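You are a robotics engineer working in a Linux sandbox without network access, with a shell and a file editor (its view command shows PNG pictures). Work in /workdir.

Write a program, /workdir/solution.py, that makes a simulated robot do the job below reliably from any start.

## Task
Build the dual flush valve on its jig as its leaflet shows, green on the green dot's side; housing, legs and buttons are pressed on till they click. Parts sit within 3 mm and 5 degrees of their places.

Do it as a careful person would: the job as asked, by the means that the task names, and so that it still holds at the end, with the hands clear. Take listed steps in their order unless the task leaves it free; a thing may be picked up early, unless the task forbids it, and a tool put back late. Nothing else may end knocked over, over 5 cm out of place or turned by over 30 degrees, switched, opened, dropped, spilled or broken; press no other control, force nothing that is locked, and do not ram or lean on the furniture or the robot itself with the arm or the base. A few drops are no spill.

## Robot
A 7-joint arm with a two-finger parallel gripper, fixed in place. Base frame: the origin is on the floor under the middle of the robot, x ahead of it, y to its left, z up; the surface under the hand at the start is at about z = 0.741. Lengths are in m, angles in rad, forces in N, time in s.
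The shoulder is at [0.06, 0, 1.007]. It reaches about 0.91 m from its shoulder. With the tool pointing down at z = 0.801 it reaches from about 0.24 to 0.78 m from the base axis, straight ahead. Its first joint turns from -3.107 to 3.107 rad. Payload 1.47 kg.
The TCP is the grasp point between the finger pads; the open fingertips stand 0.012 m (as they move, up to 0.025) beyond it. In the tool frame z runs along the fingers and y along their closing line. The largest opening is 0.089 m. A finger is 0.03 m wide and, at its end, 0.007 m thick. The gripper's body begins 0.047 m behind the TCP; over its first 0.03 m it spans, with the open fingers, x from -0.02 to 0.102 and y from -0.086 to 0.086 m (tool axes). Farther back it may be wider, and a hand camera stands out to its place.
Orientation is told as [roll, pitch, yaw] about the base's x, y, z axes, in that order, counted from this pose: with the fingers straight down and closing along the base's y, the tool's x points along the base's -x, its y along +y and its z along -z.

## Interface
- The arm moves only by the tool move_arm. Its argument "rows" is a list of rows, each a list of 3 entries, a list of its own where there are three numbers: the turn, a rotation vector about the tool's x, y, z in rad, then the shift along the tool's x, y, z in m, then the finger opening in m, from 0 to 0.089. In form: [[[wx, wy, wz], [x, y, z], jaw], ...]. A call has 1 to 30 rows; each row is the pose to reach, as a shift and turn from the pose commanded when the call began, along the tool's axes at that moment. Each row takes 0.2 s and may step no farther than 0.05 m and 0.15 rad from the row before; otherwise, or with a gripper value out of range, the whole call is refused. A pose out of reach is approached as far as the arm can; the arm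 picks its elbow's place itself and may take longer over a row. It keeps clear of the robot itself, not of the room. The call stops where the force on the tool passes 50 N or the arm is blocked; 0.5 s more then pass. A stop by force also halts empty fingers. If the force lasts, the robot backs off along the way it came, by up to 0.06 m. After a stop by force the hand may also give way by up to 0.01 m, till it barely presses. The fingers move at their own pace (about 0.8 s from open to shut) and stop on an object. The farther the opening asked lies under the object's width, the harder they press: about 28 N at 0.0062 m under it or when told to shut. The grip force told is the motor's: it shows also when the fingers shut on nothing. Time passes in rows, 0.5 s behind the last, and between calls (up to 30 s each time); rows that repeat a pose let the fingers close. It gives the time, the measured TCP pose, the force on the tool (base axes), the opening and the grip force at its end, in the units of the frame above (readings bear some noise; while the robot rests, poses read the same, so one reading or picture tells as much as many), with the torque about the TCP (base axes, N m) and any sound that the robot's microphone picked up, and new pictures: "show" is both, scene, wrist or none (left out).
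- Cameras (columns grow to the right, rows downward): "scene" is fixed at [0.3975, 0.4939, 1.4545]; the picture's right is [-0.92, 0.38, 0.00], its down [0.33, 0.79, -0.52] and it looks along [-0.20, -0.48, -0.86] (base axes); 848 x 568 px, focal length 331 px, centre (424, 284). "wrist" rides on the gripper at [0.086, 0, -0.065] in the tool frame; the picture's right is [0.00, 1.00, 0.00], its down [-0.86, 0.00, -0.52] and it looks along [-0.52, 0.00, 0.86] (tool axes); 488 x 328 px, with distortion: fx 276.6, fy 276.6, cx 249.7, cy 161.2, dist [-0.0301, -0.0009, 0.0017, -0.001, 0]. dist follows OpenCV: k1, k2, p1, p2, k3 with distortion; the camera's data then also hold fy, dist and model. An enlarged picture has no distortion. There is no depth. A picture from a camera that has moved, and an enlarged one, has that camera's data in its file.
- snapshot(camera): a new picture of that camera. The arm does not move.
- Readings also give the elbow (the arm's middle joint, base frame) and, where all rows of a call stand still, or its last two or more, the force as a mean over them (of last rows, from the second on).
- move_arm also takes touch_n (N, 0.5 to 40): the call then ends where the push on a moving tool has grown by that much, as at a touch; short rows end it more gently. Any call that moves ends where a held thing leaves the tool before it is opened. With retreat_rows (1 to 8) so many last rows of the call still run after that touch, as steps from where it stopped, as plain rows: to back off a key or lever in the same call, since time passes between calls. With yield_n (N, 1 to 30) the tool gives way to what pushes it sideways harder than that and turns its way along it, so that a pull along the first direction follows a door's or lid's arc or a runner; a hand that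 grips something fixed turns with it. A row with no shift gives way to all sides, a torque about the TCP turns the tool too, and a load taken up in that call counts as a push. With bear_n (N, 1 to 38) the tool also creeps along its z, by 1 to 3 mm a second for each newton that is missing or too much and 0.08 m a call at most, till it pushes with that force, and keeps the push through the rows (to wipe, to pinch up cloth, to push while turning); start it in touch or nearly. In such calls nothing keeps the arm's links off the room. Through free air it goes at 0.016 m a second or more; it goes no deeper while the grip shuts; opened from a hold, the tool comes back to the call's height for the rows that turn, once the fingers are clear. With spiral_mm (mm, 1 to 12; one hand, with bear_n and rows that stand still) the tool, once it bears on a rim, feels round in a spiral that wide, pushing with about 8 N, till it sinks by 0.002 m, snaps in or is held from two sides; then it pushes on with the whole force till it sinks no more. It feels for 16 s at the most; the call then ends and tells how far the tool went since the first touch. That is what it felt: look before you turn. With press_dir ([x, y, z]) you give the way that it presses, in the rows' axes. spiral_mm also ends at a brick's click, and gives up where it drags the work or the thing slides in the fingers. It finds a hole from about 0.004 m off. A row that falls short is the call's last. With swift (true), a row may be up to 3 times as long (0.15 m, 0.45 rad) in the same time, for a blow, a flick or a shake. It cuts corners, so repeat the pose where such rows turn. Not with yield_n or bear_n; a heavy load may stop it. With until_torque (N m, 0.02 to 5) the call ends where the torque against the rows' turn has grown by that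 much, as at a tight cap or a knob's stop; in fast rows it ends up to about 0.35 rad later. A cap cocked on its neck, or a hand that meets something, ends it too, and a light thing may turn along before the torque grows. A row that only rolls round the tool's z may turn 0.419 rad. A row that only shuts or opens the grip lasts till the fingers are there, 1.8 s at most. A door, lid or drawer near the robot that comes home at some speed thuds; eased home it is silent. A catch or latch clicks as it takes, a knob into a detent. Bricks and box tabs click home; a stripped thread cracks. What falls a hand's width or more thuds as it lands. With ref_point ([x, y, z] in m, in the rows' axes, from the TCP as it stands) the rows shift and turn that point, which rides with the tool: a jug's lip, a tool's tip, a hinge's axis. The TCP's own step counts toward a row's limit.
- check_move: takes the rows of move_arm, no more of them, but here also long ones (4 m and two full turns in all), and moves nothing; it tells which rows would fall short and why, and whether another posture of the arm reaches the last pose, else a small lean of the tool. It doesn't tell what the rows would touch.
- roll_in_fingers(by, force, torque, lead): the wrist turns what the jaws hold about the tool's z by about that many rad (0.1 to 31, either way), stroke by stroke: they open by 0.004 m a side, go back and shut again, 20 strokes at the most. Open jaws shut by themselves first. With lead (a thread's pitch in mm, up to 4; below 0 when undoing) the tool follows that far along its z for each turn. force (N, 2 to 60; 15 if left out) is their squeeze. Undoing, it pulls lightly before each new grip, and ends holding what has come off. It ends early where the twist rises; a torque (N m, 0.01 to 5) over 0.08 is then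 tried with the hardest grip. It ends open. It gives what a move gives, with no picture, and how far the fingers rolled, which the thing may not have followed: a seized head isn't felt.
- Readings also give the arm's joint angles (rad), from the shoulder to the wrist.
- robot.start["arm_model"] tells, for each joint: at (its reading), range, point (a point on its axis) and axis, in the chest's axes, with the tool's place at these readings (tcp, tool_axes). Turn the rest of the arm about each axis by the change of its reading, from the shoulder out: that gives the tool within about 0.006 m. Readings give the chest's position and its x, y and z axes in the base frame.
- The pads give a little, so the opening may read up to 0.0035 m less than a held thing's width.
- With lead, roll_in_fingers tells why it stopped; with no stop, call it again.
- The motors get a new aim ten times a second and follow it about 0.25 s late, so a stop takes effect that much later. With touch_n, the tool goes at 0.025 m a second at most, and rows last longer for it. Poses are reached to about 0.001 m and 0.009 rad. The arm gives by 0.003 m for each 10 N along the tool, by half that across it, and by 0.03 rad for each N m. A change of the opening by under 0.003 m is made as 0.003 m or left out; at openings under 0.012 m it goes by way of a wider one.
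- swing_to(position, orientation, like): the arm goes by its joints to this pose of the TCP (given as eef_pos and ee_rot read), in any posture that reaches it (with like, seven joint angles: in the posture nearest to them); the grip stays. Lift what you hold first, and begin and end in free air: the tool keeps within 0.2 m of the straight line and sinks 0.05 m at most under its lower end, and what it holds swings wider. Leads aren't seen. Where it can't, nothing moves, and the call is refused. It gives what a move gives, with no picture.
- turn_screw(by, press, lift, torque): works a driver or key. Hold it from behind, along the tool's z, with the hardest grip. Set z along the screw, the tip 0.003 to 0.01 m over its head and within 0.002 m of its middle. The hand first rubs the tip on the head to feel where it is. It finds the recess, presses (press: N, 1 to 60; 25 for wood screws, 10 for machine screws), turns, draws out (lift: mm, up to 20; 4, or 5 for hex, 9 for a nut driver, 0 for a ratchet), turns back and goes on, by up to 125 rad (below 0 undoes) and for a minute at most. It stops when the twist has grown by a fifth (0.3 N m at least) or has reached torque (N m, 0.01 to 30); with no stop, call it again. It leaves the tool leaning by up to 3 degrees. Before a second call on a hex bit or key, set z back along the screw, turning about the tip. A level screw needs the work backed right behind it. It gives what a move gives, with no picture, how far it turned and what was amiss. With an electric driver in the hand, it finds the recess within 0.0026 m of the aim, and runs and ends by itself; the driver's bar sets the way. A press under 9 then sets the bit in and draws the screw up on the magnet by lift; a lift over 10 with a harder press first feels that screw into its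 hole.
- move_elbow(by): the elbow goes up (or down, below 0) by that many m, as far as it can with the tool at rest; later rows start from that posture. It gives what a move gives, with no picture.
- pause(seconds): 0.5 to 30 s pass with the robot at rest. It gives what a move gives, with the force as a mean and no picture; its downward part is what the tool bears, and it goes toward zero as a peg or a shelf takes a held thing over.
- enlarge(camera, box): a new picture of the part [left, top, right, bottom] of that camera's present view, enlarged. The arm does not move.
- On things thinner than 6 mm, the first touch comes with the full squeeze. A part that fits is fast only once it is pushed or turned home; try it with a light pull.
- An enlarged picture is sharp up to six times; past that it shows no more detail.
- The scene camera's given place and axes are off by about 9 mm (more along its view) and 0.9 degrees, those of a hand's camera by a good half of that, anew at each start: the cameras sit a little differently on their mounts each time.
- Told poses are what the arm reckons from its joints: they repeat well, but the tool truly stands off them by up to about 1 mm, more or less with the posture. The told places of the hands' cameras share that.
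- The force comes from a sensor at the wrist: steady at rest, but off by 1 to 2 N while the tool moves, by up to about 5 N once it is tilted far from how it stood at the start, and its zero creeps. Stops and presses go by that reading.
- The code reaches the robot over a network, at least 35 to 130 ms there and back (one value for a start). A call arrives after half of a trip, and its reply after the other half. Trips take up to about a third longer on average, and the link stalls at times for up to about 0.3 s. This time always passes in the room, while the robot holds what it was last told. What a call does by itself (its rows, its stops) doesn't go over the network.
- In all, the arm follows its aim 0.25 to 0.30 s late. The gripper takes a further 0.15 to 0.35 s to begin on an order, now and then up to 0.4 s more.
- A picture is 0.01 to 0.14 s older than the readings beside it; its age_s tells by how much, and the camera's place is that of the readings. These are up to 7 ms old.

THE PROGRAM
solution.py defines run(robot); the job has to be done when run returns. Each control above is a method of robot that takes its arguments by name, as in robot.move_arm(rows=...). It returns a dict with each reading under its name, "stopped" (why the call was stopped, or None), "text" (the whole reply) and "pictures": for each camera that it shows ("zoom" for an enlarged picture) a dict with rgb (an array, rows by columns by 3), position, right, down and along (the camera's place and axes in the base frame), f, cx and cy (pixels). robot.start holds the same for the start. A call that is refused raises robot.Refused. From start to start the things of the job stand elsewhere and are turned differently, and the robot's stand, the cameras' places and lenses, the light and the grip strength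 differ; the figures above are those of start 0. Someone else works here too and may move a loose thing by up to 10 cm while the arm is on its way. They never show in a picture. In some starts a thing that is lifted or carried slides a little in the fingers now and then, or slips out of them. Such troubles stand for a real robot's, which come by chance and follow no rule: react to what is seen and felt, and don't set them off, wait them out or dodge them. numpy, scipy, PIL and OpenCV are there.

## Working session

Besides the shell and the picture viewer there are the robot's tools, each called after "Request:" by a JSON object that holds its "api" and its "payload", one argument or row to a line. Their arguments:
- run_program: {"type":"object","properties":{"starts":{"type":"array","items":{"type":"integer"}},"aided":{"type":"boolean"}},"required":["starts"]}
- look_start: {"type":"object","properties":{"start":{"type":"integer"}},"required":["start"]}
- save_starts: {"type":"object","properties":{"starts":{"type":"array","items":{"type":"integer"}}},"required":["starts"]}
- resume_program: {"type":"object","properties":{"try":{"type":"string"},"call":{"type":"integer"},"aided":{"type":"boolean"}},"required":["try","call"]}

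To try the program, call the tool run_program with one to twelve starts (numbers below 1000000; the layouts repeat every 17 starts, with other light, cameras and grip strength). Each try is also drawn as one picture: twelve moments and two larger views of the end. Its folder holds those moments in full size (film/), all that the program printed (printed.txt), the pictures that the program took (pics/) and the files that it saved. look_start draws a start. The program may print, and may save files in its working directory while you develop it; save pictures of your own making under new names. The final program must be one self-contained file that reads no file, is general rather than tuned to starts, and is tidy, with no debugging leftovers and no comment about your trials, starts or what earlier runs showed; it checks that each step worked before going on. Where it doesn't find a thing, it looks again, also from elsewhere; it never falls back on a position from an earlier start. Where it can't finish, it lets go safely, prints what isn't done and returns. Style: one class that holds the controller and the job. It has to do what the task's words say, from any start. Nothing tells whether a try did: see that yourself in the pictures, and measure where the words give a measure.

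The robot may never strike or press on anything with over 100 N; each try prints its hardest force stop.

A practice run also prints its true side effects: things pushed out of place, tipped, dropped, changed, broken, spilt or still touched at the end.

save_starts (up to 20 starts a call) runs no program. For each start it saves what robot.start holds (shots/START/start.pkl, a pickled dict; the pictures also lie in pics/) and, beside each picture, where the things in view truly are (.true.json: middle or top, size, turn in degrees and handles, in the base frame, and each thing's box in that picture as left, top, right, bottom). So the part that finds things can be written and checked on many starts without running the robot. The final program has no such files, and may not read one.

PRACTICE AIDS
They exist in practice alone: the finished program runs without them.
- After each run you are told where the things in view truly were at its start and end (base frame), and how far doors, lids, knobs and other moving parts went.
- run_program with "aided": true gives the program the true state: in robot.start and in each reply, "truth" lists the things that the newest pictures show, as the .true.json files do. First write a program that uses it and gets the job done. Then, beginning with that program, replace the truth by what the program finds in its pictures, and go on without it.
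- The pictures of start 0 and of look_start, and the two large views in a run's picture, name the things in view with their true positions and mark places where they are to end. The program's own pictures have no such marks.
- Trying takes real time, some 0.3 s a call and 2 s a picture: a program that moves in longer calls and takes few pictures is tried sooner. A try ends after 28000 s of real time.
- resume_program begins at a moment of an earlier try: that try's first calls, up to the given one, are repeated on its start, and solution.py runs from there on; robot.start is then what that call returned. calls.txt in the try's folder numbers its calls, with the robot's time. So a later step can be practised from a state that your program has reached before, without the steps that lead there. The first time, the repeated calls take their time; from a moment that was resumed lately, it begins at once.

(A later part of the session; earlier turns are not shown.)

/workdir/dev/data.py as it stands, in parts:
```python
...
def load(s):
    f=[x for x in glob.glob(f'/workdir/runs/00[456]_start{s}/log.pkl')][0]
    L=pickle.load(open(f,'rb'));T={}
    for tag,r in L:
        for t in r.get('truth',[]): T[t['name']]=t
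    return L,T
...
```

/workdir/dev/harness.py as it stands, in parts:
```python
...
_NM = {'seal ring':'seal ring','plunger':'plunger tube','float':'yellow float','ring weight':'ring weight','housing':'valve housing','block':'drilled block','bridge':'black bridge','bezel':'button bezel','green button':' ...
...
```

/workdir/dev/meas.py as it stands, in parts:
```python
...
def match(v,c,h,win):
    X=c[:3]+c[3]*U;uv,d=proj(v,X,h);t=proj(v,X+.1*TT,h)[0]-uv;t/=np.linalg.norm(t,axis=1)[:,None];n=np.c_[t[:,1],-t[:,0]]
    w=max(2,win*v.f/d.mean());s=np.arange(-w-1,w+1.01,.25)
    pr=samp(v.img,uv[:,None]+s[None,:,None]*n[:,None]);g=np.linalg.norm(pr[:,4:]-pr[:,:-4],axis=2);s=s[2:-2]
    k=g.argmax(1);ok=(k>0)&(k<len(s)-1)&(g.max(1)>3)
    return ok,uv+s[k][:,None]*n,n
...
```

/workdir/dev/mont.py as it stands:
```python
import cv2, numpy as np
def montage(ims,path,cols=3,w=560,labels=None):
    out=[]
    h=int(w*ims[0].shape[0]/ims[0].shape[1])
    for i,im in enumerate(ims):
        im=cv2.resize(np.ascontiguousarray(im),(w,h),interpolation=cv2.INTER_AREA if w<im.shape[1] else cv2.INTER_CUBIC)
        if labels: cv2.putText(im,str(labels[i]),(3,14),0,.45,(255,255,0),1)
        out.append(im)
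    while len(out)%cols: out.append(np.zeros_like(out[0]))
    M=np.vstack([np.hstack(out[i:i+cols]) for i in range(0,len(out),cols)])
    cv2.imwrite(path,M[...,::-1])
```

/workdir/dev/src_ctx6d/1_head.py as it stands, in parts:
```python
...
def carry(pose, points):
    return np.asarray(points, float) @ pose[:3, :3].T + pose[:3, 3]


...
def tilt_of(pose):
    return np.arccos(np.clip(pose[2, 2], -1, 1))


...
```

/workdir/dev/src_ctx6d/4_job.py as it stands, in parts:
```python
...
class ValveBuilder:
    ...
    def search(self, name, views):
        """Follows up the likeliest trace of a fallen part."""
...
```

```bash
cd /workdir && cat src/2_shapes.py; cat dev/dr.py dev/fin.py
```

```text
# ---------------------------------------------------------------- shapes

def shape(rings=(), lines=(), posts=(), boxes=(), spots=None, flank=20, underside=(), tint="plain"):
    """A thing in its own frame, with z up from its foot.

    rings (x, y, z, radius) and lines (from, to) are its edges, and the rings of its underside show only
    once it has fallen over. posts (x, y, radius, low, high) and boxes (low corner, high corner) are its
    body, tint is the body's colour and spots are points by their colour. flank is about the most length
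    that a post's outline counts for; upright, a mirror-bright post shows its surroundings and has none.
    """
    return Record(rings=rings, lines=lines, posts=posts, boxes=boxes, spots=spots or {}, flank=flank,
                  underside=underside, tint=tint)


def from_all_sides(form):
    """A shape with the edges that it shows when it lies in any way."""
    lines = [line for start, end in form.lines
             for line in ((start, end), ((*start[:2], 0), (*end[:2], 0)), ((*start[:2], 0), start))]
    return shape([*form.rings, *form.underside], lines, form.posts, form.boxes, form.spots, 100, tint=form.tint)


def rod_shape(radius, colour):
    return shape(rings=[(0, 0, 73, radius - 1.2), (0, 0, 71.8, radius), (0, 0, 1.2, radius)],
                 underside=[(0, 0, 0, radius - 1.2)], posts=[(0, 0, radius, 1.2, 71.8)],
                 spots={colour: [(0, 0, z) for z in range(30, 71, 10)]}, tint=colour)


def button_shape(radius, colour):
    return shape(rings=[(0, 0, 24, radius - 1.5), (0, 0, 24.2, 0.45 * radius), (0, 0, 22.4, radius)],
                 underside=[(0, 0, 10, radius), (0, 0, 0.5, radius), (0, 0, 0, radius / 2 - 1.6)],
                 posts=[(0, 0, radius, 0, 22.4)], flank=0, spots={colour: circle(0, 0, 24, 0.15 * radius, 5)})


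SHAPES = {
    "jig": shape(
        rings=[(-58, -50, 30, 7), (58, -50, 30, 7), (0, 0, 38.8, 54.15), (0, 0, 43.6, 20.7), (0, 0, 43.6, 23.75),
               (-43, 0, 56.8, 4.85), (43, 0, 56.8, 4.85), (-43, 0, 57.6, 9), (43, 0, 57.6, 9), (0, 0, 77.6, 5)],
        lines=rectangle(74.8, 64.8, 29), underside=[(0, 0, 30, 54)],
        posts=[(0, 0, 54, 30, 38.8), (-43, 0, 9, 40, 56.8), (43, 0, 9, 40, 56.8), (0, 0, 5, 40, 77.6)],
        boxes=[((-75, -65, 0), (75, 65, 29.2))],
        spots={"green": circle(-58, -50, 30, 3, 5), "blue": circle(58, -50, 30, 3, 5),
               "white": circle(0, 0, 40, 31, 12)}),
    "block": shape(
        lines=rectangle(90, 20, 23), boxes=[((-90, -20, 0), (90, 20, 23))],
        spots={"wood": [(x, y, 23) for x in (-80, -46, 0, 46, 80) for y in (-13, 13)]}),
    "leaflet": shape(
        lines=[((-210, 37, 265), (-210, -96, 2)), ((-210, -96, 2), (210, -96, 2)), ((210, -96, 2), (210, 37, 265))],
        boxes=[((-211, z / 2 - 96, z), (211, z / 2 - 78, z + 14)) for z in range(0, 266, 14)]
        + [((-211, -90, 0), (211, 97, 4)), ((-140, -20, 0), (140, 75, 150))]),
    "bench": shape(boxes=[((73, 212, 155), (247, 233, 177)), ((144, 208, 150), (176, 245, 182)),
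                          ((122, 238, 125), (198, 300, 215)), ((87, 255, 205), (233, 400, 252)),
                          ((-600, 288, 0), (700, 400, 125)), ((315, 288, 125), (700, 400, 330)),
                          ((452, -100, 0), (630, 25, 85)), ((580, 100, 0), (700, 288, 270))]),
    "seal ring": shape(
        rings=[(0, 0, 7.3, 20), (0, 0, 8, 8.9), (0, 0, 0.7, 20)], posts=[(0, 0, 20, 0.7, 7.3)],
        underside=[(0, 0, 0, 8.9)], spots={"red": circle(0, 0, 8, 14.5, 8)}, tint="red"),
    "plunger": shape(
        rings=[(0, 0, 83.6, 11), (0, 0, 85, 5.55), (0, 0, 4.5, 20), (0, 0, 0.5, 20)],
        underside=[(0, 0, 0, 6.9)], posts=[(0, 0, 20, 0.5, 4.5), (0, 0, 11, 5, 83.6)],
        spots={"white": np.r_[circle(0, 0, 85, 8, 6), circle(0, 0, 4, 16, 6)]}),
    "float": shape(
        rings=[(0, 0, 29.1, 21), (0, 0, 28.5, 11.6), (0, 0, 1, 21)], posts=[(0, 0, 21, 1, 28.5)],
        underside=[(0, 0, 0, 13), (0, 0, 30, 13)], spots={"yellow": circle(0, 0, 30, 16.5, 8)}, tint="yellow"),
    "ring weight": shape(
        rings=[(0, 0, 12, 16.4), (0, 0, 12, 12.9)], posts=[(0, 0, 17, 0, 11.4)], flank=0,
        underside=[(0, 0, 0, 16.4), (0, 0, 0, 12.9)], spots={"grey": circle(0, 0, 12, 14.6, 8)}),
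    "housing": shape(
        rings=[(0, 0, 64.1, 28), (0, 0, 64.4, 11.7), (0, 0, 0.5, 28)], posts=[(0, 0, 28, 0.5, 64.1)],
        underside=[(0, 0, 0, 25), (0, 0, 5.6, 28), (0, 0, 21, 28)], spots={"grey": circle(0, 0, 65, 20, 8)}),
    "leg": shape(
        rings=[(0, 0, 120, 2.5), (0, 0, 118, 4.5), (0, 0, 101.4, 7), (0, 0, 20, 7), (0, 0, 19.6, 9), (0, 0, 15.4, 9),
               (0, 0, 2, 4.5)],
        posts=[(0, 0, 4.5, 2, 15), (0, 0, 9, 15.4, 19.6), (0, 0, 7, 20, 101.4), (0, 0, 4.5, 102, 118)],
        spots={"white": [(0, 0, z) for z in (50, 70, 90, 110, 119)]}),
    "bridge": shape(
        rings=[(-43, 0, 16, 5.05), (43, 0, 16, 5.05), (-18, 0, 16, 4.5), (18, 0, 16, 3.5),
               (-30, -11, 16.2, 4), (30, -11, 16.2, 4)],
        underside=[(-43, 0, 0, 5.05), (43, 0, 0, 5.05), (-18, 0, 0, 4.5), (18, 0, 0, 3.5)],
        lines=rectangle(56, 18, 16), boxes=[((-56, -18, 0), (56, 18, 16))],
        spots={"green": circle(-30, -11, 16, 1, 5), "blue": circle(30, -11, 16, 1, 5)}),
    "green rod": rod_shape(4, "green"),
    "blue rod": rod_shape(3, "blue"),
    "bezel": shape(
        rings=[(-18, 0, 13, 14.5), (18, 0, 13, 11), (-18, 0, 3, 4.6), (18, 0, 3, 3.6)],
        underside=[(-18, 0, 0, 4.7), (18, 0, 0, 3.7)],
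        lines=rectangle(37, 19, 13), boxes=[((-37, -19, 0), (37, 19, 3))], flank=0,
        spots={"grey": [(x, y, 13) for x in (-32, 2, 32) for y in (-14, 14)]}),
    "green button": button_shape(13.5, "green"),
    "blue button": button_shape(10, "blue"),
}

BENCH_EDGE = -250
BEFORE_BENCH = shape(boxes=[((x, -700, 0), (x + 200, BENCH_EDGE - 12, 1)) for x in range(-600, 600, 200)])

# Bounds of log(red / green) and log(blue / green) in a white-balanced picture.
COLOURS = {
    "red": ((0.55, 9), (-9, 0.3)), "yellow": ((0, 0.45), (-9, -0.6)), "wood": ((0.08, 0.6), (-1, -0.15)),
    "green": ((-9, -0.3), (-9, -0.3)), "blue": ((-9, -0.12), (0.25, 9)),
    "white": ((-0.13, 0.13), (-0.16, 0.16)), "grey": ((-0.19, 0.2), (-0.2, 0.3)),
    "plain": ((-0.1, 0.09), (-0.11, 0.12)),
}


def fingertip(opening):
    """How far the fingertips stand beyond the TCP; they swing on links."""
    return np.sqrt(54.7 ** 2 - (opening / 2 - 9.5) ** 2) - 29.7


def tip_corners(opening):
    return list(product((-14, 14), (-opening / 2 - 10, opening / 2 + 10), [fingertip(opening)]))


def finger_edges(opening):
    """The fingertips' edges as the hand camera sees them, in the tool frame."""
    half, tip = opening / 2, fingertip(opening)
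    lines = np.array([((16, half + 2, tip - 2.75), (16, half + 7, tip - 2.75)),
                      ((16, half + 7.05, tip - 3), (16, half + 7.05, tip - 19)),
                      ((12, half, tip - 1.7), (-12, half, tip - 1.7)),
                      ((-15, half, tip - 5), (-15, half, tip - 22))])
    return shape(lines=[*lines, *(lines * (1, -1, 1))])


def hand_shape(opening):
    """The fingers, their links and the gripper's body, in the tool frame."""
    half, tip = opening / 2, fingertip(opening)
    side = [((-16, half, tip - 42), (16, half + 7.5, tip)),
            ((-13, half + 5, tip - 50), (13, half + 15, tip - 20)),
            ((-18, half + 3, -70), (18, half + 25, tip - 42)),
            ((-10, half, -110), (10, max(half + 44, 56), tip - 58))]
    other_side = [((low[0], -high[1], low[2]), (high[0], -low[1], high[2])) for low, high in side]
    body = [((-24, -52, -80), (24, 52, -47)), ((-35, -53, -140), (35, 53, -80)), ((-58, -18, -126), (-30, 18, -86))]
    return shape(boxes=side + other_side + body, posts=[(0, 0, 46, -295, -140)])


CAMERA_SHAPE = shape(boxes=[((68, -16, -103), (110, 16, -58)), ((58, -7, -125), (85, 7, -95)),
                            ((35, -7, -145), (62, 7, -108))])


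def surface(form):
    """Points all over a shape's body."""
    points = [circle(*ring, 12) for ring in form.rings] + [np.linspace(*line, 12) for line in form.lines]
    for x, y, radius, low, high in form.posts:
        points += [circle(x, y, z, radius, int(radius) + 8) for z in np.linspace(low, high, int(high - low) // 8 + 2)]
        points += [circle(x, y, high, inner, int(inner) + 4) for inner in np.arange(6, radius - 4, 8)]
    for low, high in np.array(form.boxes, float):
        counts = ((high - low) / (5 if norm(high - low) < 210 else 16)).astype(int) + 2
        grid = np.stack(np.meshgrid(*map(np.linspace, low, high, counts)), -1).reshape(-1, 3)
        points.append(grid[((grid == low) | (grid == high)).any(1)])
    return np.vstack(points)


def box_corners(boxes):
    return np.array([corner for box in boxes for corner in product(*zip(*box))], float)


def distances(form, points):
    """How far each point is from a shape's body."""
    gaps = [norm(points - np.clip(points, low, high), axis=1) for low, high in form.boxes]
    gaps += [np.hypot(np.maximum(norm(points[:, :2] - (x, y), axis=1) - radius, 0),
                      points[:, 2] - np.clip(points[:, 2], low, high)) for x, y, radius, low, high in form.posts]
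    return np.min(gaps, axis=0)


def distance(form, points):
    return distances(form, points).min(initial=50)


def part(form, width, top, hold, seat, entry, guides, x=0, clicks=False, slot=None, drop=0, reversible=False):
    """How a part is handled.

    It is gripped across its width with the fingertips at the height hold. On the jig its foot goes to
    (x, 0, seat); it first meets its guides with its foot at the height entry, and where the fingers
    cannot follow, it is let go by drop above its seat. slot is its place in the drilled block.
    """
    return Record(form=SHAPES[form], width=width, top=top, hold=hold, seat=rigid((x, 0, seat)), stroke=entry - seat,
                  guides=guides, clicks=clicks, slot=slot and rigid(slot), drop=drop, reversible=reversible,
                  peg=slot is not None, round=not SHAPES[form].lines, middle=rigid((0, 0, top / 2)))


PARTS = {
    "seal ring": part("seal ring", 40, 8, 1.5, 40, 80, ["jig"], drop=2.5, reversible=True),
    "plunger": part("plunger", 22, 85, 55, 48, 80, ["jig"]),
    "float": part("float", 42, 30, 15, 53, 133, ["plunger"], reversible=True),
    "ring weight": part("ring weight", 34, 12, 2, 83, 133, ["plunger"], reversible=True),
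    "housing": part("housing", 56, 65, 38, 40, 133, ["plunger"], clicks=True),
    "first leg": part("leg", 14, 120, 78, 43, 58, ["jig"], x=-43, clicks=True, slot=(-69, 0, 8)),
    "second leg": part("leg", 14, 120, 78, 43, 58, ["jig"], x=43, clicks=True, slot=(-23, 0, 8)),
    "bridge": part("bridge", 36, 16, 2, 145, 163, ["first leg", "second leg"]),
    "green rod": part("green rod", 8, 73, 57.5, 105, 161, ["bridge"], x=-18, slot=(23, 0, 5), reversible=True),
    "blue rod": part("blue rod", 6, 73, 57.5, 105, 161, ["bridge"], x=18, slot=(69, 0, 5), reversible=True),
    "bezel": part("bezel", 38, 13, 2, 161, 178, ["bridge"]),
    "green button": part("green button", 27, 24, 11, 168, 178, ["bezel"], x=-18, clicks=True),
    "blue button": part("blue button", 20, 24, 11, 168, 178, ["bezel"], x=18, clicks=True),
}
SHAPES.update({name: spec.form for name, spec in PARTS.items()})
SURFACES = {name: surface(form) for name, form in SHAPES.items()}
HULLS = {name: ConvexHull(SURFACES[name][ConvexHull(SURFACES[name]).vertices]) for name in PARTS}
HAND_CORNERS = box_corners(CAMERA_SHAPE.boxes + hand_shape(0).boxes[-3:])


def seen_as(name, pose):
    return SHAPES[name] if tilt_of(pose) < 0.3 else from_all_sides(SHAPES[name])


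def middle_of(name, pose):
    return (pose @ PARTS[name].middle)[:3, 3]


def radius_of(name):
    return norm(SURFACES[name] - PARTS[name].middle[:3, 3], axis=1).max()


def turned_over(spec, pose):
    return pose @ rigid((0, 0, spec.top), (0, np.pi, 0))


def stances(name):
    """The ways that a part can be set down by fingers that close along y.

    Each comes with the width to grip, the length along x, and the quarter turns that it is short of upright.
    """
    spec = PARTS[name]
    turns = list(product((0, 1), range(4)))
    for on_side, quarters in [(0, 0), (0, 1), (0, 3)] if spec.peg else turns[:5] if spec.round else turns:
        pose = rigid(turn=(0, quarters * np.pi / 2, 0)) @ rigid(turn=(on_side * np.pi / 2, 0, 0))
        yield Record(pose=pose, width=spec.top if on_side else spec.width, rolls=on_side and spec.round,
                     length=np.ptp(carry(pose, SURFACES[name])[:, 0]),
                     short=1 if quarters % 2 or on_side and spec.round else 2 if quarters or on_side else 0)



# true offsets (jig frame) of the top parts at each seat check, and the error of the measurement
import sys,glob,pickle,os,re,core
from core import *
K=['bridge','green rod','blue rod','bezel','green button','blue button'];A={}
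for d in sorted(sum((glob.glob(f'/workdir/runs/{a}*') for a in sys.argv[1:]),[])):
    P=pickle.load(open(d+'/log.pkl','rb'));C=P['calls']
    def tr(n,name): return [np.array(t['centre'])*1e3 for t in C[n][2].get('truth') or [] if t['name']==name]
    b=[t for c in C for t in c[2].get('truth') or [] if t['name']=='valve base'][0]
    legs=[np.mean(tr(n,'bridge leg'),0) for n in range(len(C)) if len(tr(n,'bridge leg'))==2][-1]
    jig=upright(np.r_[(np.array(b['centre'][:2])*1e3+2*legs[:2])/3,b['foot_top_z'][0]*1e3],np.radians(b['yaw']));seen={}
    for f in P['fits']:
        n=f['name'];J=dict(f['others']).get('jig')
        if n not in K or J is None or len(f['views'])>1: continue
        m=carry(inv(J),middle_of(n,f['pose']))-middle_of(n,PARTS[n].seat);t=tr(f['n'],core._NM[n])
        if norm(m)>6 or not t or f['support']<.5: continue
        e=carry(inv(jig),t[0])-middle_of(n,PARTS[n].seat);seen[n]=seen.get(n,0)+1
        A.setdefault((K.index(n),n,seen[n]),[]).append(np.r_[e[:2],(m-e)[:2]])
    A.setdefault((9,'jig',0),[]).append(np.r_[0,0,carry(inv(jig),J[:3,3])[:2]])
for k,v in sorted(A.items()):
    if len(v)>3: v=np.array(v);print(k[1:],len(v),'true',v.mean(0)[:2].round(1),v.std(0)[:2].round(1),'max %.1f'%norm(v[:,:2],axis=1).max(),'| meas err',v.mean(0)[2:].round(1),v.std(0)[2:].round(1),'max %.1f'%norm(v[:,2:],axis=1).max())
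# last known true offsets (jig frame, mm) of mounted parts from their seats
import sys,glob,pickle,os,core
from core import *
for d in sorted(sum((glob.glob(f'/workdir/runs/{a}*') for a in sys.argv[1:]),[])):
    C=pickle.load(open(d+'/log.pkl','rb'))['calls'];L={};jig=None
    for c in C:
        for t in c[2].get('truth') or []:
            if t['name']=='valve base': jig=upright(np.r_[t['centre'][:2],t['foot_top_z'][0]]*1000,np.radians(t['yaw']))
        for t in (c[2].get('truth') or []) if jig is not None else []:
            for n,sp in PARTS.items():
                if core._NM[n]==t['name']:
                    e=carry(inv(jig),np.array(t['centre'])*1e3)-middle_of(n,sp.seat)
                    if norm(e)<8: L[n]=(e,t.get('tilt'))
    print(os.path.basename(d),'; '.join('%s %.1f %.1f %.1f t%s'%(n,*e,k) for n,(e,k) in L.items() if norm(e)>1.3 or k and k>1), 'UNSEEN',[n for n in PARTS if n not in L])
```

```bash
cd /workdir && ls runs | tail -14 && ls runs/021_start123 runs/021_start123/film && cat runs/021_start123/printed.txt && tail -50 runs/021_start123/calls.txt
```

```text
020_start48
020_start50
021_start112
021_start113
021_start114
021_start115
021_start116
021_start117
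021_start118
021_start119
021_start120
021_start121
021_start122
021_start123
runs/021_start123:
calls.txt
film
film.png
pics
printed.txt
solution.py

runs/021_start123/film:
00_0s.png
01_37s.png
02_81s.png
03_105s.png
04_138s.png
05_179s.png
06_231s.png
07_290s.png
08_361s.png
09_427s.png
10_533s.png
11_635s.png
the blue button does not seem to sit right
The valve is built.
293 561.6 s move_arm
294 563.1 s move_arm
295 563.2 s enlarge
296 565.7 s move_arm
297 567.6 s move_arm
298 567.7 s enlarge
299 569.0 s move_arm
300 574.7 s move_arm
301 578.6 s move_arm
302 578.7 s enlarge
303 578.9 s enlarge
304 580.6 s move_arm
305 581.7 s move_arm
306 583.8 s move_arm
307 585.0 s move_arm
308 585.2 s enlarge
309 586.3 s move_arm
310 588.8 s move_arm
311 590.1 s move_arm
312 590.2 s enlarge
313 591.4 s move_arm
314 592.5 s move_arm
315 595.2 s move_arm
316 596.8 s move_arm
317 598.5 s move_arm
318 598.6 s enlarge
319 603.8 s move_arm
320 605.1 s move_arm
321 607.2 s move_arm
322 607.3 s enlarge
323 610.2 s move_arm
324 610.3 s enlarge
325 613.1 s move_arm
326 613.2 s enlarge
327 615.5 s move_arm
328 618.2 s move_arm
329 619.5 s move_arm
330 621.0 s move_arm
331 622.0 s move_arm
332 623.1 s move_arm
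333 624.2 s move_arm
334 625.2 s move_arm
335 626.3 s move_arm
336 627.4 s move_arm
337 628.5 s move_arm
338 629.5 s move_arm
339 631.4 s move_arm
340 633.2 s move_arm
341 633.4 s enlarge
342 634.9 s move_arm
```

```bash
cd /workdir && cat dev/harness.py dev/build.py dev/pv.py dev/ed.py; grep -n -A32 "== bezel" runs/020_start44/log.txt | cut -c1-220
```

```text
# ---- development harness
import pickle as _pk, time as _time, traceback as _tb
np.set_printoptions(precision=2, suppress=True, linewidth=200)
_D = Record(out=None, calls=[], fits=[], truth={}, t=0, n=0, views={})
_NM = {'seal ring':'seal ring','plunger':'plunger tube','float':'yellow float','ring weight':'ring weight','housing':'valve housing','block':'drilled block','bridge':'black bridge','bezel':'button bezel','green button':'large flush button','blue button':'small flush button','jig':'valve base','green rod':'green push rod','blue rod':'blue push rod','first leg':'bridge leg','second leg':'bridge leg','leaflet':'leaflet'}
def LOG(*a):
    text = ' '.join('%.2f' % x if isinstance(x, float) else ' '.join(str(x).split()).replace('[ ', '[') if isinstance(x, np.ndarray) else str(x) for x in a)
    if _D.out: _D.out.write(f'{_D.n} {text}\n'); _D.out.flush()
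    elif getattr(_D, 'echo', 0): print(_D.n, text)
def TRUE(name, pose):
    ts = _D.truth.get(_NM.get(name))
    if not ts: return ''
    es = [((middle_of(name, pose) if name in PARTS else carry(pose, (0, 0, t['size'][2] * 500))) - 1000 * np.array(t['centre']), t) for t in ts]
    e, t = min(es, key=lambda x: norm(x[0]))
    return 'T(%.1f %.1f %.1f tilt %s)' % (*e, t.get('tilt'))
def FIT(found, guess, views, name, others, frame=None):
    frame = guess if frame is None else frame
    _D.fits.append(dict(n=_D.n, name=name, pose=found.pose, guess=guess, frame=frame, support=found.support, others=[([k for k in SHAPES if SHAPES[k] is f][0], p) for f, p in others],
        views=[dict(call=v.call, pose=v.pose, tool=v.tool, opening=v.opening, blockers=[(vars(f), p) for f, p in v.blockers]) for v in views]))
    d = twist(inv(frame) @ found.pose @ inv(guess) @ frame)
    return 's%.2f v%.2f d(%.2f %.2f %.2f|%.0f %.0f %.0f)' % (found.support, found.share, *d[:3], *d[3:] * 1e3)
_make_view = make_view
def make_view(picture):
    v = _make_view(picture); v.call = _D.n; return v
class _Spy:
    def __init__(s, robot): s._r = robot; s.start = robot.start; s.Refused = robot.Refused; s._note('start', {}, robot.start)
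    def _note(s, name, kw, r):
        _D.n = len(_D.calls); r = dict(r)
        r['pictures'] = {k: {**p, 'rgb': cv2.imencode('.png', p['rgb'])[1]} for k, p in r.get('pictures', {}).items()}
        _D.calls.append((name, kw, r)); _D.t = r.get('time_s', _D.t)
        if r.get('truth'):
            _D.truth = {}
            for t in r['truth']: _D.truth.setdefault(t['name'], []).append(t)
        if r.get('stopped') and 'touch' not in str(r['stopped']): LOG('    STOP', str(r['stopped'])[:150])
        for k in r:
            if 'sound' in k or 'heard' in k: LOG('    SOUND', k, r[k])
    def __getattr__(s, name):
        def call(**kw):
            r = getattr(s._r, name)(**kw); s._note(name, kw, r); return r
        return call
_run = run
def run(robot):
    _D.out = open('log.txt', 'w'); t0 = _time.time()
    try: _run(_Spy(robot))
    except Exception: LOG(_tb.format_exc()); print(_tb.format_exc()[-120:])
    LOG('END real %.0f cpu %.0f' % (_time.time() - t0, _time.process_time()))
    _pk.dump(dict(calls=_D.calls, fits=_D.fits), open('log.pkl', 'wb'))
import glob,sys
src=''.join(open(f).read() for f in sorted(glob.glob('/workdir/src/[0-9]_*.py')))
if 'final' in sys.argv: src=''.join(l for l in src.splitlines(True) if not l.rstrip().endswith('#D'))
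else: src+=open('/workdir/dev/harness.py').read()+''.join(open(f).read() for f in sys.argv[1:])
compile(src,'solution.py','exec');open('/workdir/solution.py','w').write(src);print(len(src.splitlines()),'lines')
# pv.py [wN cN] RUN:call,call ... -> a.png (pictures of a final-build run; negative = index from the end)
import sys,cv2,glob
from mont import montage
I=[];N=[];w=300;c=5
for a in sys.argv[1:]:
    if a[0]=='w': w=int(a[1:]);continue
    if a[0]=='c': c=int(a[1:]);continue
    r,cs=a.split(':');d=f'/workdir/runs/{r}'
    E=[int(l.split()[0]) for l in open(d+'/calls.txt') if 'enlarge' in l];P=sorted(glob.glob(d+'/pics/*_zoom.png'),key=lambda p:int(p.split('/')[-1].split('_')[0]))
    for k in map(int,cs.split(',')):
        j=k if k<0 else E.index(k);I.append(cv2.imread(P[j])[...,::-1]);N.append(f'{r[9:]}:{E[j]}')
montage(I,'a.png',c,w,N)
class Ed:
    def __init__(e,f): e.f='/workdir/'+f; e.s=open(e.f).read()
    def rep(e,a,b):
        assert e.s.count(a)==1,(e.s.count(a),a); e.s=e.s.replace(a,b); e.save()
    def between(e,a,b,new):
        assert e.s.count(a)==1,(e.s.count(a),a); i=e.s.index(a);j=e.s.index(b,i);e.s=e.s[:i]+new+e.s[j:]; e.save()
    def save(e): open(e.f,'w').write(e.s)
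H,S,V,J=(Ed('src/'+n+'.py') for n in('1_head','2_shapes','3_vision','4_job'))
181:241 == bezel 0
182-241   grip plan [0.42 -0. 1.68 34.36 0. 14. 0. 0. 0. 0. ]
183-241    route 20 0 0 0.25 [25, 17]
184-244   measure bezel s0.78 v1.00 d(0.45 -1.75 0.00|-0 -0 -9) T(0.5 -1.2 -0.1 tilt 0)
185-246   gripped 38.10 27.60 [-0.2 -0.2 -0.1] [0.16 -0.04 0.35]
186-247   measure bezel s0.71 v0.82 d(0.04 0.45 0.00|-0 -0 1) T(0.9 -1.1 -0.1 tilt 0)
187-248    route 0 0 0 0.55 [8, 26]
188-248    route 0 0 0 0.67 [26, 30]
189-251   in hand s0.75 v0.82 d(0.00 -0.25 -0.69|-0 4 -3) 0.75 0.77 T(1.3 -0.4 -1.3 tilt 0)
190-252   measure bridge s0.87 v0.30 d(-0.23 0.10 -0.00|0 -0 10) T(0.3 -0.2 -0.6 tilt 0)
191-254     STOP stopped in row 18: the force on the tool changed by as much as was asked; the commanded pose now lies on the row's line, as far along as the tool got
192-254   lowered (0, 0) [0.04 -0.42 0.5 ] [-0.2 0.68 -0.85] T(0.3 -1.2 -0.1 tilt 0)
193-257   measure bezel s0.76 v0.88 d(0.15 0.11 -0.00|-0 0 -3) T(0.9 -0.3 -0.1 tilt 0)
194-257 == green button 0
195-257   grip plan [0.01 -0. -1.58 50. 0. 14. 0. 0. 0. 0. ]
196-257    route 20 0 0 0.25 [9, 20]
197-260   measure green button s0.96 v1.00 d(0.23 -0.31 -0.00|-0 -0 -0) T(-0.0 0.1 -0.6 tilt 0)
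198-262   gripped 26.90 28.10 [-0.2 -0.3 0.1] [0.12 -0.11 -0.37]
199-263   measure green button s0.89 v0.89 d(0.08 0.28 0.00|0 0 -0) T(0.3 0.1 -0.6 tilt 0)
200-264   seat plan [-0.93 0. 11.68]
201-264    route 0 0 0 0.44 [8, 30]
202-264    route 0 0 0 0.67 [30, 30]
203-268   in hand s0.87 v0.89 d(0.05 0.05 0.32|0 1 -0) 0.87 0.87 T(0.7 0.3 -0.1 tilt 0)
204-269   measure bezel s0.87 v0.42 d(0.08 0.15 0.00|-0 0 -1) T(1.0 -0.3 -0.1 tilt 0)
205-271     STOP stopped in row 13: the force on the tool changed by as much as was asked; the commanded pose now lies on the row's line, as far along as the tool got
206-271   lowered (0, 0) [0.04 -0.42 1.2 ] [-0.42 0.73 1.35] T(-0.4 -1.4 -1.6 tilt 0)
207-274   measure green button s0.85 v1.00 d(1.07 0.81 0.00|-0 -0 -0) T(0.5 -0.7 -1.6 tilt 0)
208-278   pressed [0.12 0.65 0.98] [0.07 -0.06 2.8 ] [0.16 -0.14]
209-279   pressed [-0.1 0.75 0.78] [0.42 0.05 6. ] [0.25 -0.52]
210-280   pressed [0.21 0.79 0.68] [-0.15 0. 8.5 ] [0.41 -0.55]
211-281   pressed [0.52 1.62 0.68] [0.01 -0.26 12.4 ] [0.17 -0.57]
212-282   pressed [0.51 1.06 0.58] [0.08 -0.18 14.6 ] [0.04 -1.03]
213-283   pressed [0.29 1.2 0.08] [-0. -0.11 17.2 ] [0.05 -0.74]
```

```bash
cd /workdir/dev && grep enlarge ../runs/021_start123/calls.txt | tail -20 | tr '\n' ' '; python3 pv.py w360 c4 021_start123:-16,-15,-14,-13,-12,-11,-10,-9,-8,-7,-6,-5,-4,-3,-2,-1
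```

```text
255 491.3 s enlarge 256 491.6 s enlarge 261 500.7 s enlarge 264 508.3 s enlarge 267 512.6 s enlarge 271 521.4 s enlarge 272 521.6 s enlarge 278 531.0 s enlarge 291 546.6 s enlarge 295 563.2 s enlarge 298 567.7 s enlarge 302 578.7 s enlarge 303 578.9 s enlarge 308 585.2 s enlarge 312 590.2 s enlarge 318 598.6 s enlarge 322 607.3 s enlarge 324 610.3 s enlarge 326 613.2 s enlarge 341 633.4 s enlarge 
```

View /workdir/dev/a.png

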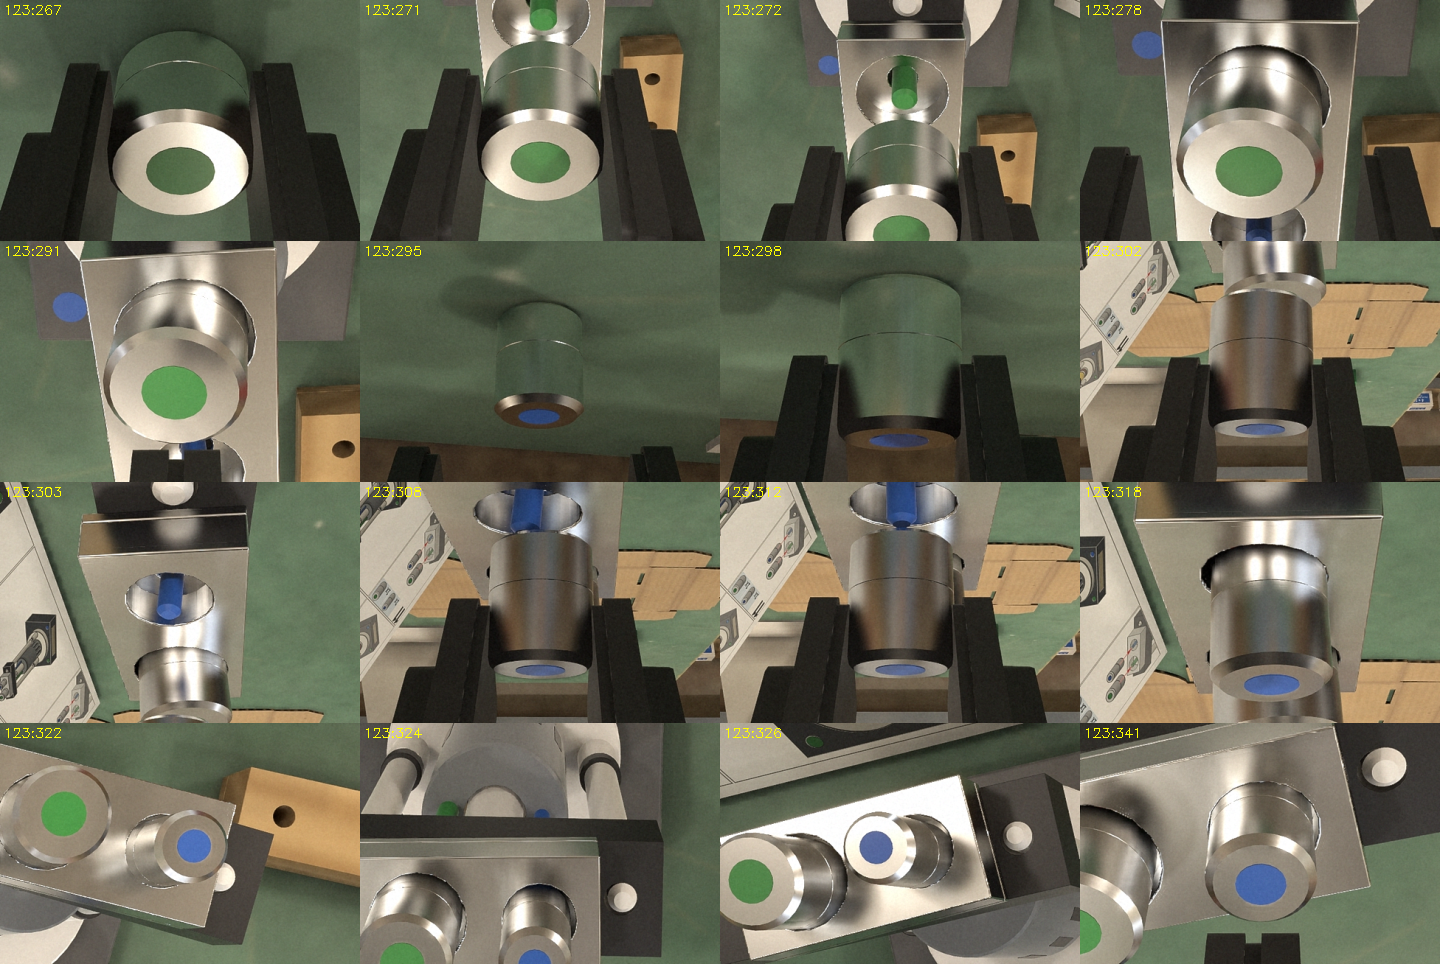

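View /workdir/runs/021_start123/film.png

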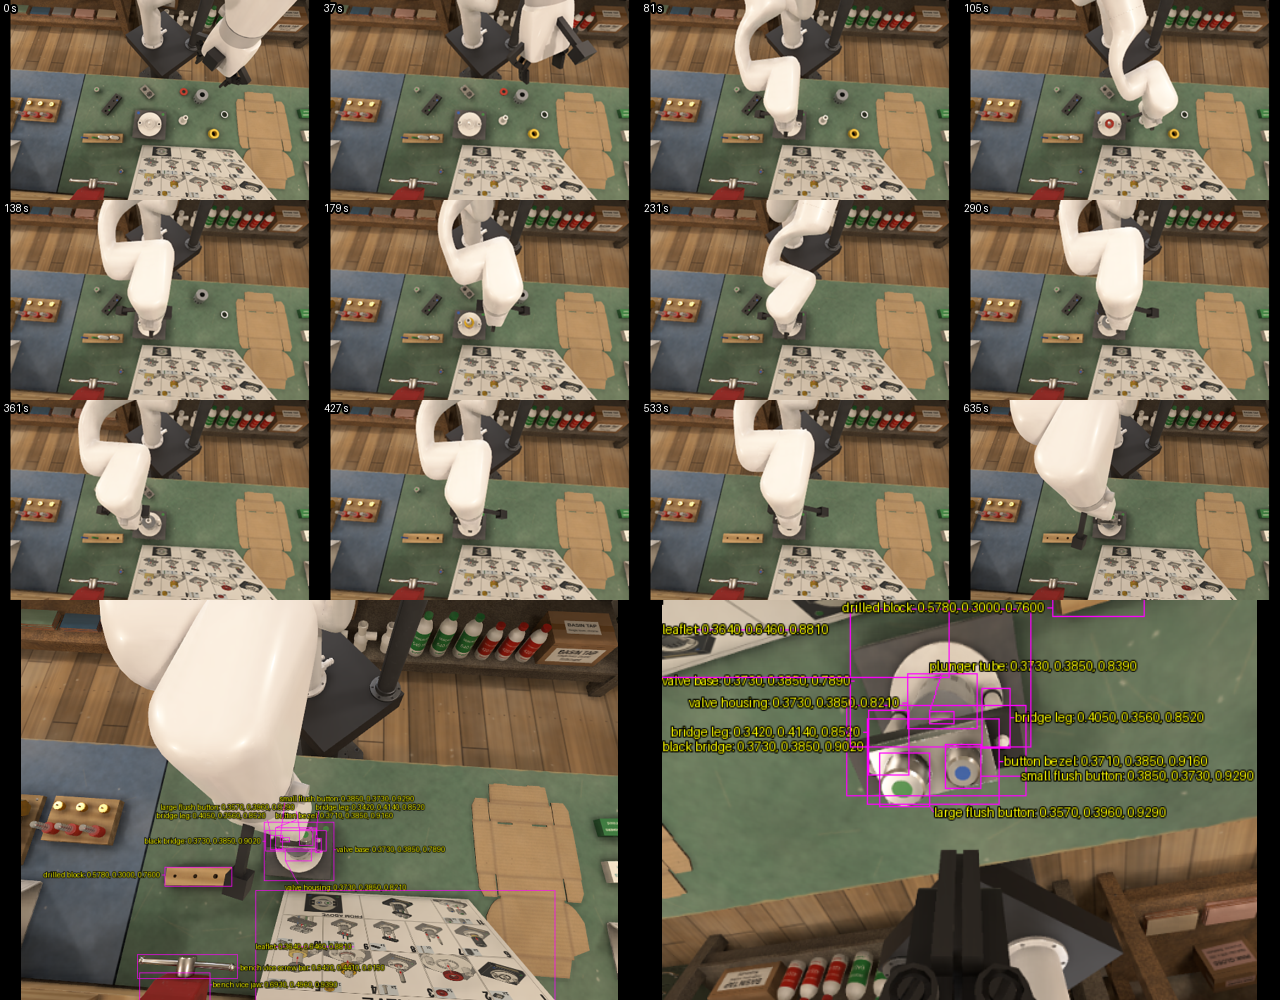

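```bash
cd /workdir/dev && python3 dr.py 017 019 020; python3 fin.py 017 019 020; cat > lo.py <<'E'
# drift of the held part from its aim at the end of lowering (jig frame)
import sys,glob,re,numpy as np
A={}
for d in sorted(sum((glob.glob(f'/workdir/runs/{a}*') for a in sys.argv[1:]),[])):
    for l in open(d+'/log.txt'):
        m=re.match(r'\d+ == (.*) \d+',l)
        if m: n=m[1]
        m=re.search(r'lowered \(0, 0\) \[(.*?)\] \[(.*?)\]',l)
        if m: A.setdefault(n,[]).append([float(x) for x in (m[2]+' '+m[1]).split()])
for n,v in A.items(): v=np.array(v);print(n,len(v),np.median(v,0).round(1),v.std(0).round(1))
E
python3 lo.py 019 020; python3 - <<'E'
import pickle
C=pickle.load(open('/workdir/runs/020_start44/log.pkl','rb'))['calls']
T=[c[2]['truth'] for c in C if c[2].get('truth')][-1]
for t in T:
    if 'rod' in t['name'] or 'button' in t['name'] or 'base' in t['name']: print(t)
E
```

```text
('bridge', 1) 15 true [-0.1  0.2] [0.6 0.4] max 1.2 | meas err [ 0.2 -0.1] [0.5 0.4] max 1.1
('bridge', 2) 15 true [-0.1  0.2] [0.6 0.4] max 1.2 | meas err [ 0.2 -0. ] [0.5 0.4] max 1.2
('bridge', 3) 15 true [-0.3  0.4] [0.5 0.6] max 1.7 | meas err [ 0.1 -0.2] [0.5 0.5] max 1.6
('bridge', 4) 15 true [-0.4  0.5] [0.6 0.4] max 1.3 | meas err [ 0.2 -0.1] [0.3 0.4] max 1.0
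('green rod', 1) 15 true [-0.3  0.2] [0.8 0.7] max 1.7 | meas err [ 0.3 -0.1] [0.4 0.3] max 1.0
('blue rod', 1) 15 true [-0.3  0.1] [0.7 0.6] max 1.8 | meas err [ 0.1 -0. ] [0.7 0.5] max 1.6
('bezel', 1) 15 true [-0.9  0.3] [0.6 0.8] max 2.1 | meas err [0.6 0.2] [0.5 0.4] max 1.4
('bezel', 2) 14 true [-0.9  0.3] [0.7 0.8] max 2.2 | meas err [0.7 0. ] [0.4 0.4] max 1.6
('bezel', 3) 12 true [-1.2  1. ] [0.5 0.6] max 2.1 | meas err [ 0.5 -0.3] [0.4 0.3] max 1.0
('green button', 1) 14 true [-0.4  0.7] [0.4 0.6] max 1.9 | meas err [ 1.1 -0.1] [0.6 0.5] max 2.2
('green button', 2) 13 true [-0.4  1. ] [0.5 0.4] max 1.9 | meas err [ 0.1 -0.2] [0.5 0.5] max 1.2
('blue button', 1) 14 true [-0.4  1.1] [0.8 0.8] max 2.7 | meas err [-0.7  0. ] [0.7 0.5] max 1.6
('blue button', 2) 14 true [-0.4  0.9] [0.7 0.7] max 2.4 | meas err [0.2 0. ] [0.4 0.4] max 1.0
('jig', 0) 15 true [0. 0.] [0. 0.] max 0.0 | meas err [-0.2  0.1] [0.4 0.5] max 1.2
017_start20 float -0.1 1.4 0.0 t0; blue rod 0.3 1.3 -0.5 t0; bezel -0.1 1.4 -0.5 t0; blue button 0.3 1.3 0.0 t0 UNSEEN []
017_start22 plunger -0.1 1.4 0.5 t0; float -0.1 1.4 0.0 t0; bridge -0.1 1.4 0.0 t0; green rod -0.5 1.9 0.5 t0; bezel -1.5 1.3 0.5 t0; green button -0.5 1.9 0.0 t0; blue button -1.1 0.9 0.0 t0 UNSEEN []
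017_start23 green rod -1.0 1.3 0.5 t0; bezel -2.0 0.1 0.5 t0; green button -1.0 1.3 0.0 t0 UNSEEN []
017_start25 green rod -1.1 1.4 0.5 t0; blue rod -1.0 0.8 0.5 t0; bezel -1.4 1.5 0.5 t0; green button -1.1 1.4 0.0 t0 UNSEEN []
017_start32 green rod -1.1 1.0 0.5 t0; blue rod -1.0 1.1 0.5 t0; bezel -2.1 0.7 0.5 t0; green button -1.1 1.0 0.0 t0; blue button -1.0 1.1 0.0 t0 UNSEEN []
017_start33 ring weight -1.4 -0.1 0.0 t0; green rod -1.2 1.1 0.5 t0; blue rod -1.1 0.9 0.5 t0; bezel -1.5 1.3 0.5 t0; blue button -1.1 0.9 0.0 t0; green button -1.2 1.1 0.0 t0 UNSEEN []
019_start100 float -1.4 0.0 0.0 t0; bezel -1.4 0.0 -0.5 t0 UNSEEN []
019_start105  UNSEEN []
019_start106 seal ring 0.0 1.4 0.0 t0; float 0.0 1.4 0.0 t0; ring weight 0.0 1.4 0.0 t0; green rod 0.4 1.3 -0.5 t0; blue rod 1.2 1.5 -0.5 t0; bezel 0.0 1.4 -0.5 t0; green button 0.4 1.3 0.0 t0; blue button 1.2 1.5 0.0 t0 UNSEEN []
020_start44  UNSEEN []
020_start45 bezel -1.4 -0.1 -0.5 t0 UNSEEN []
020_start46 green rod -0.3 1.3 -0.5 t0; bezel -2.1 0.9 -0.5 t0; green button -0.3 1.3 0.0 t0; blue button 0.5 1.5 0.0 t1 UNSEEN []
020_start47 ring weight 0.1 1.4 0.0 t0; bezel -1.3 1.6 -0.5 t0; blue button -0.0 1.7 0.0 t1 UNSEEN []
020_start48 plunger 0.0 1.4 0.5 t0; bridge 0.0 1.4 0.0 t0; bezel -0.7 2.1 0.5 t0 UNSEEN ['green button', 'blue button']
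020_start50 green rod -1.8 0.4 0.5 t0; blue rod -1.7 0.1 0.5 t1; bezel -1.5 1.3 0.5 t0; green button -1.2 1.1 0.0 t0; blue button -1.1 0.9 0.0 t1 UNSEEN []
seal ring 9 [-0.1  0.3  2.7  0.1 -0.1  0. ] [0.3 0.3 0.3 0.1 0.3 0.2]
plunger 9 [ 0.1  0.2 -0.   0.1 -0.4  0.6] [0.4 0.3 0.2 0.2 0.2 0.3]
float 9 [ 0.2  0.8  0.1  0.  -0.2  0.6] [0.2 0.2 0.2 0.2 0.2 0.2]
ring weight 9 [-0.2  0.4  0.1  0.1 -0.3  0.4] [0.4 0.3 0.2 0.3 0.3 0.3]
housing 10 [-0.1  0.1  1.6 -0.  -0.3  0.5] [0.3 0.4 8.2 0.3 0.5 0.4]
first leg 9 [ 0.   0.3  0.9  0.2 -0.5  0.5] [0.3 0.3 0.5 0.3 0.3 0.3]
second leg 10 [-0.   0.5  1.3  0.1 -0.5  0.8] [0.2 0.2 3.4 0.4 0.2 0.4]
bridge 9 [ 0.2  0.4  0.   0.2 -0.4  0.4] [0.2 0.2 0.4 0.3 0.3 0.3]
green rod 10 [-0.1  0.3  0.1  0.1 -0.3  0.4] [ 0.3  0.3 16.5  0.3  0.1  0.3]
blue rod 9 [-0.1  0.7 -0.   0.2 -0.3  0.4] [0.2 0.3 0.3 0.2 0.1 0.3]
bezel 9 [-0.1  0.5 -0.1  0.1 -0.4  0.3] [0.3 0.3 0.5 0.3 0.2 0.3]
green button 9 [ 0.1  0.9  1.4  0.  -0.4  0.9] [0.3 0.4 4.2 0.3 0.2 0.3]
blue button 8 [ 0.2  0.7  1.2  0.4 -0.5  1.1] [0.4 0.3 0.5 0.3 0.3 0.5]
{'name': 'green push rod', 'centre': [0.341, 0.406, 0.878], 'size': [0.008, 0.008, 0.073], 'yaw': -80.0, 'tilt': 0, 'foot_top_z': [0.842, 0.915]}
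{'name': 'blue push rod', 'centre': [0.364, 0.378, 0.878], 'size': [0.006, 0.006, 0.073], 'yaw': -65.0, 'tilt': 1, 'foot_top_z': [0.842, 0.915]}
{'name': 'button bezel', 'centre': [0.352, 0.393, 0.904], 'size': [0.074, 0.038, 0.013], 'yaw': -51.0, 'tilt': 0, 'foot_top_z': [0.898, 0.911]}
{'name': 'large flush button', 'centre': [0.341, 0.406, 0.917], 'size': [0.027, 0.027, 0.024], 'yaw': -148.0, 'tilt': 0, 'foot_top_z': [0.905, 0.929]}
{'name': 'small flush button', 'centre': [0.363, 0.378, 0.917], 'size': [0.02, 0.02, 0.024], 'yaw': -17.0, 'tilt': 1, 'foot_top_z': [0.905, 0.929]}
{'name': 'valve base', 'centre': [0.352, 0.392, 0.777], 'size': [0.15, 0.13, 0.08], 'yaw': -50.0, 'tilt': 0, 'foot_top_z': [0.737, 0.817]}
```

```bash
cd /workdir/dev && cat > bz.py <<'E'
import sys,glob,pickle,core
from core import *
A={}
for d in sorted(sum((glob.glob(f'/workdir/runs/{a}*') for a in sys.argv[1:]),[])):
    P=pickle.load(open(d+'/log.pkl','rb'));C=P['calls']
    for f in P['fits']:
        n=f['name']
        if n not in('bezel','bridge') or len(f['views'])>1 or f['support']<.55 or tilt_of(f['pose'])>.05: continue
        t=[np.array(t['centre'])*1e3 for t in C[f['n']][2].get('truth') or [] if t['name']==core._NM[n]]
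        if not t: continue
        e=carry(inv(f['pose']),t[0])[:2];c=carry(inv(f['pose']),f['views'][0]['pose'][:3,3])
        if norm(e)<4: A.setdefault((n,np.sign(c[0])),[]).append(e)
for k,v in sorted(A.items()): print(k,len(v),np.mean(v,0).round(2),np.std(v,0).round(2))
E
python3 bz.py 012 016 017 019 020; sed -n 1,60p core.py; cat v.py
```

```text
('bezel', np.float64(-1.0)) 119 [-0.5  0. ] [0.49 0.46]
('bezel', np.float64(1.0)) 75 [-0.45  0.12] [0.78 0.41]
('bridge', np.float64(-1.0)) 103 [-0.06  0.07] [0.52 0.44]
('bridge', np.float64(1.0)) 94 [0.01 0.15] [0.49 0.44]
import glob
exec(compile(''.join(open(f).read() for f in sorted(glob.glob('/workdir/src/[0-9]_*.py'))+['/workdir/dev/harness.py']),'/workdir/solution.py','exec'))
np.set_printoptions(precision=2,suppress=True,linewidth=170)
def draw(view,items,scale=1):
    im=cv2.resize(np.clip(view.rgb,0,255).astype(np.uint8),None,fx=scale,fy=scale,interpolation=cv2.INTER_CUBIC)
    for form,pose,*o in items:
        p=edge_profiles(view,form,pose,0,*o)
        if p:
            for u in (project(view,p.points)+.5)*scale-.5: cv2.circle(im,tuple(np.rint(u).astype(int)),0 if scale<2 else 1,(255,0,255),-1)
    return im
def model_residuals(form,obs,win=.5):
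    "obs: list of (view,pose[,others])"
    import copy
    for ring in form.rings:
        f=copy.copy(form);f.rings=[ring];f.lines=[];f.flank=0;A=[];D=[];W=[]
        for v,pose,*o in obs:
            p=edge_profiles(v,f,pose,2*win,*o)
            if not p: continue
            d,w=nearest_edges(p,win);n=p.normals@pose[:3,:3];P=carry(inv(pose),p.points)-ring[:3]
            A.append(np.c_[n,(unit(P)*n).sum(1)]);D.append(d);W.append(w)
        if not A: print(ring,'unseen');continue
        A,D,W=np.vstack(A),np.concatenate(D),np.concatenate(W)
        x=np.linalg.solve((A.T*W)@A+np.eye(4)*.5,(A.T*W)@D)
        print(ring,'->',np.array(ring)+x,'w %.2f rms %.2f'%(W.mean(),np.sqrt((W*(D-A@x)**2).sum()/W.sum())))
    for line in form.lines:
        f=copy.copy(form);f.rings=[];f.lines=[line];f.flank=0;A=[];D=[];W=[]
        for v,pose,*o in obs:
            p=edge_profiles(v,f,pose,2*win,*o)
            if not p: continue
            d,w=nearest_edges(p,win);A.append(p.normals@pose[:3,:3]);D.append(d);W.append(w)
        if not A: print(line,'unseen');continue
        A,D,W=np.vstack(A),np.concatenate(D),np.concatenate(W)
        x=np.linalg.solve((A.T*W)@A+np.eye(3)*.5,(A.T*W)@D)
        print(np.array(line).ravel(),'shift',x,'w %.2f rms %.2f'%(W.mean(),np.sqrt((W*(D-A@x)**2).sum()/W.sum())))
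from core import *
from mont import montage
import pickle,sys,glob
class Run:
    def __init__(s,name):
        d=pickle.load(open(glob.glob(f'/workdir/runs/*{name}/log.pkl')[-1],'rb'));s.calls=d['calls'];s.fits=d['fits']
    def pic(s,n):
        p=dict(list(s.calls[n][2]['pictures'].values())[-1]);p['rgb']=cv2.imdecode(p['rgb'],1);return p
    def view(s,d):
        v=make_view(s.pic(d['call']));v.pose=d['pose'];v.tool=d['tool'];v.opening=d['opening'];v.blockers=[(Record(**f),p) for f,p in d['blockers']];v.call=d['call'];return v
    def fit(s,n,k=-1):
        return s.expand([f for f in s.fits if f['n']==n][k])
    def expand(s,f):
        f=Record(**f);f.views=[s.view(d) for d in f.views];f.others=[(SHAPES[n],p) for n,p in f.others];f.form=seen_as(f.name,f.pose);return f
if __name__=='__main__':
    ims=[];lab=[];W=420;cols=3;raw=0
    for a in sys.argv[1:]:
        if '_' in a: r=Run(a)
        elif a[0]=='w': W=int(a[1:])
        elif a[0]=='c': cols=int(a[1:])
        elif a=='raw': raw=1-raw
        else:
            n=int(a);fs=[r.expand(f) for f in r.fits if f['n']==n]
            if fs and len(fs[-1].views)>1:
                for v in fs[-1].views: ims.append(draw(v,[] if raw else [(fs[-1].form,fs[-1].pose,fs[-1].others)]));lab.append(a)
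                continue
            im=draw(fs[0].views[0],[(f.form,f.pose,f.others) for f in {f.name:f for f in fs}.values()]) if fs and not raw else r.pic(n)['rgb']
            lab.append(f'{a} {im.shape[1]}x{im.shape[0]}');ims.append(im)
    montage(ims,'/workdir/dev/a.png',min(cols,len(ims)),W,lab)
```

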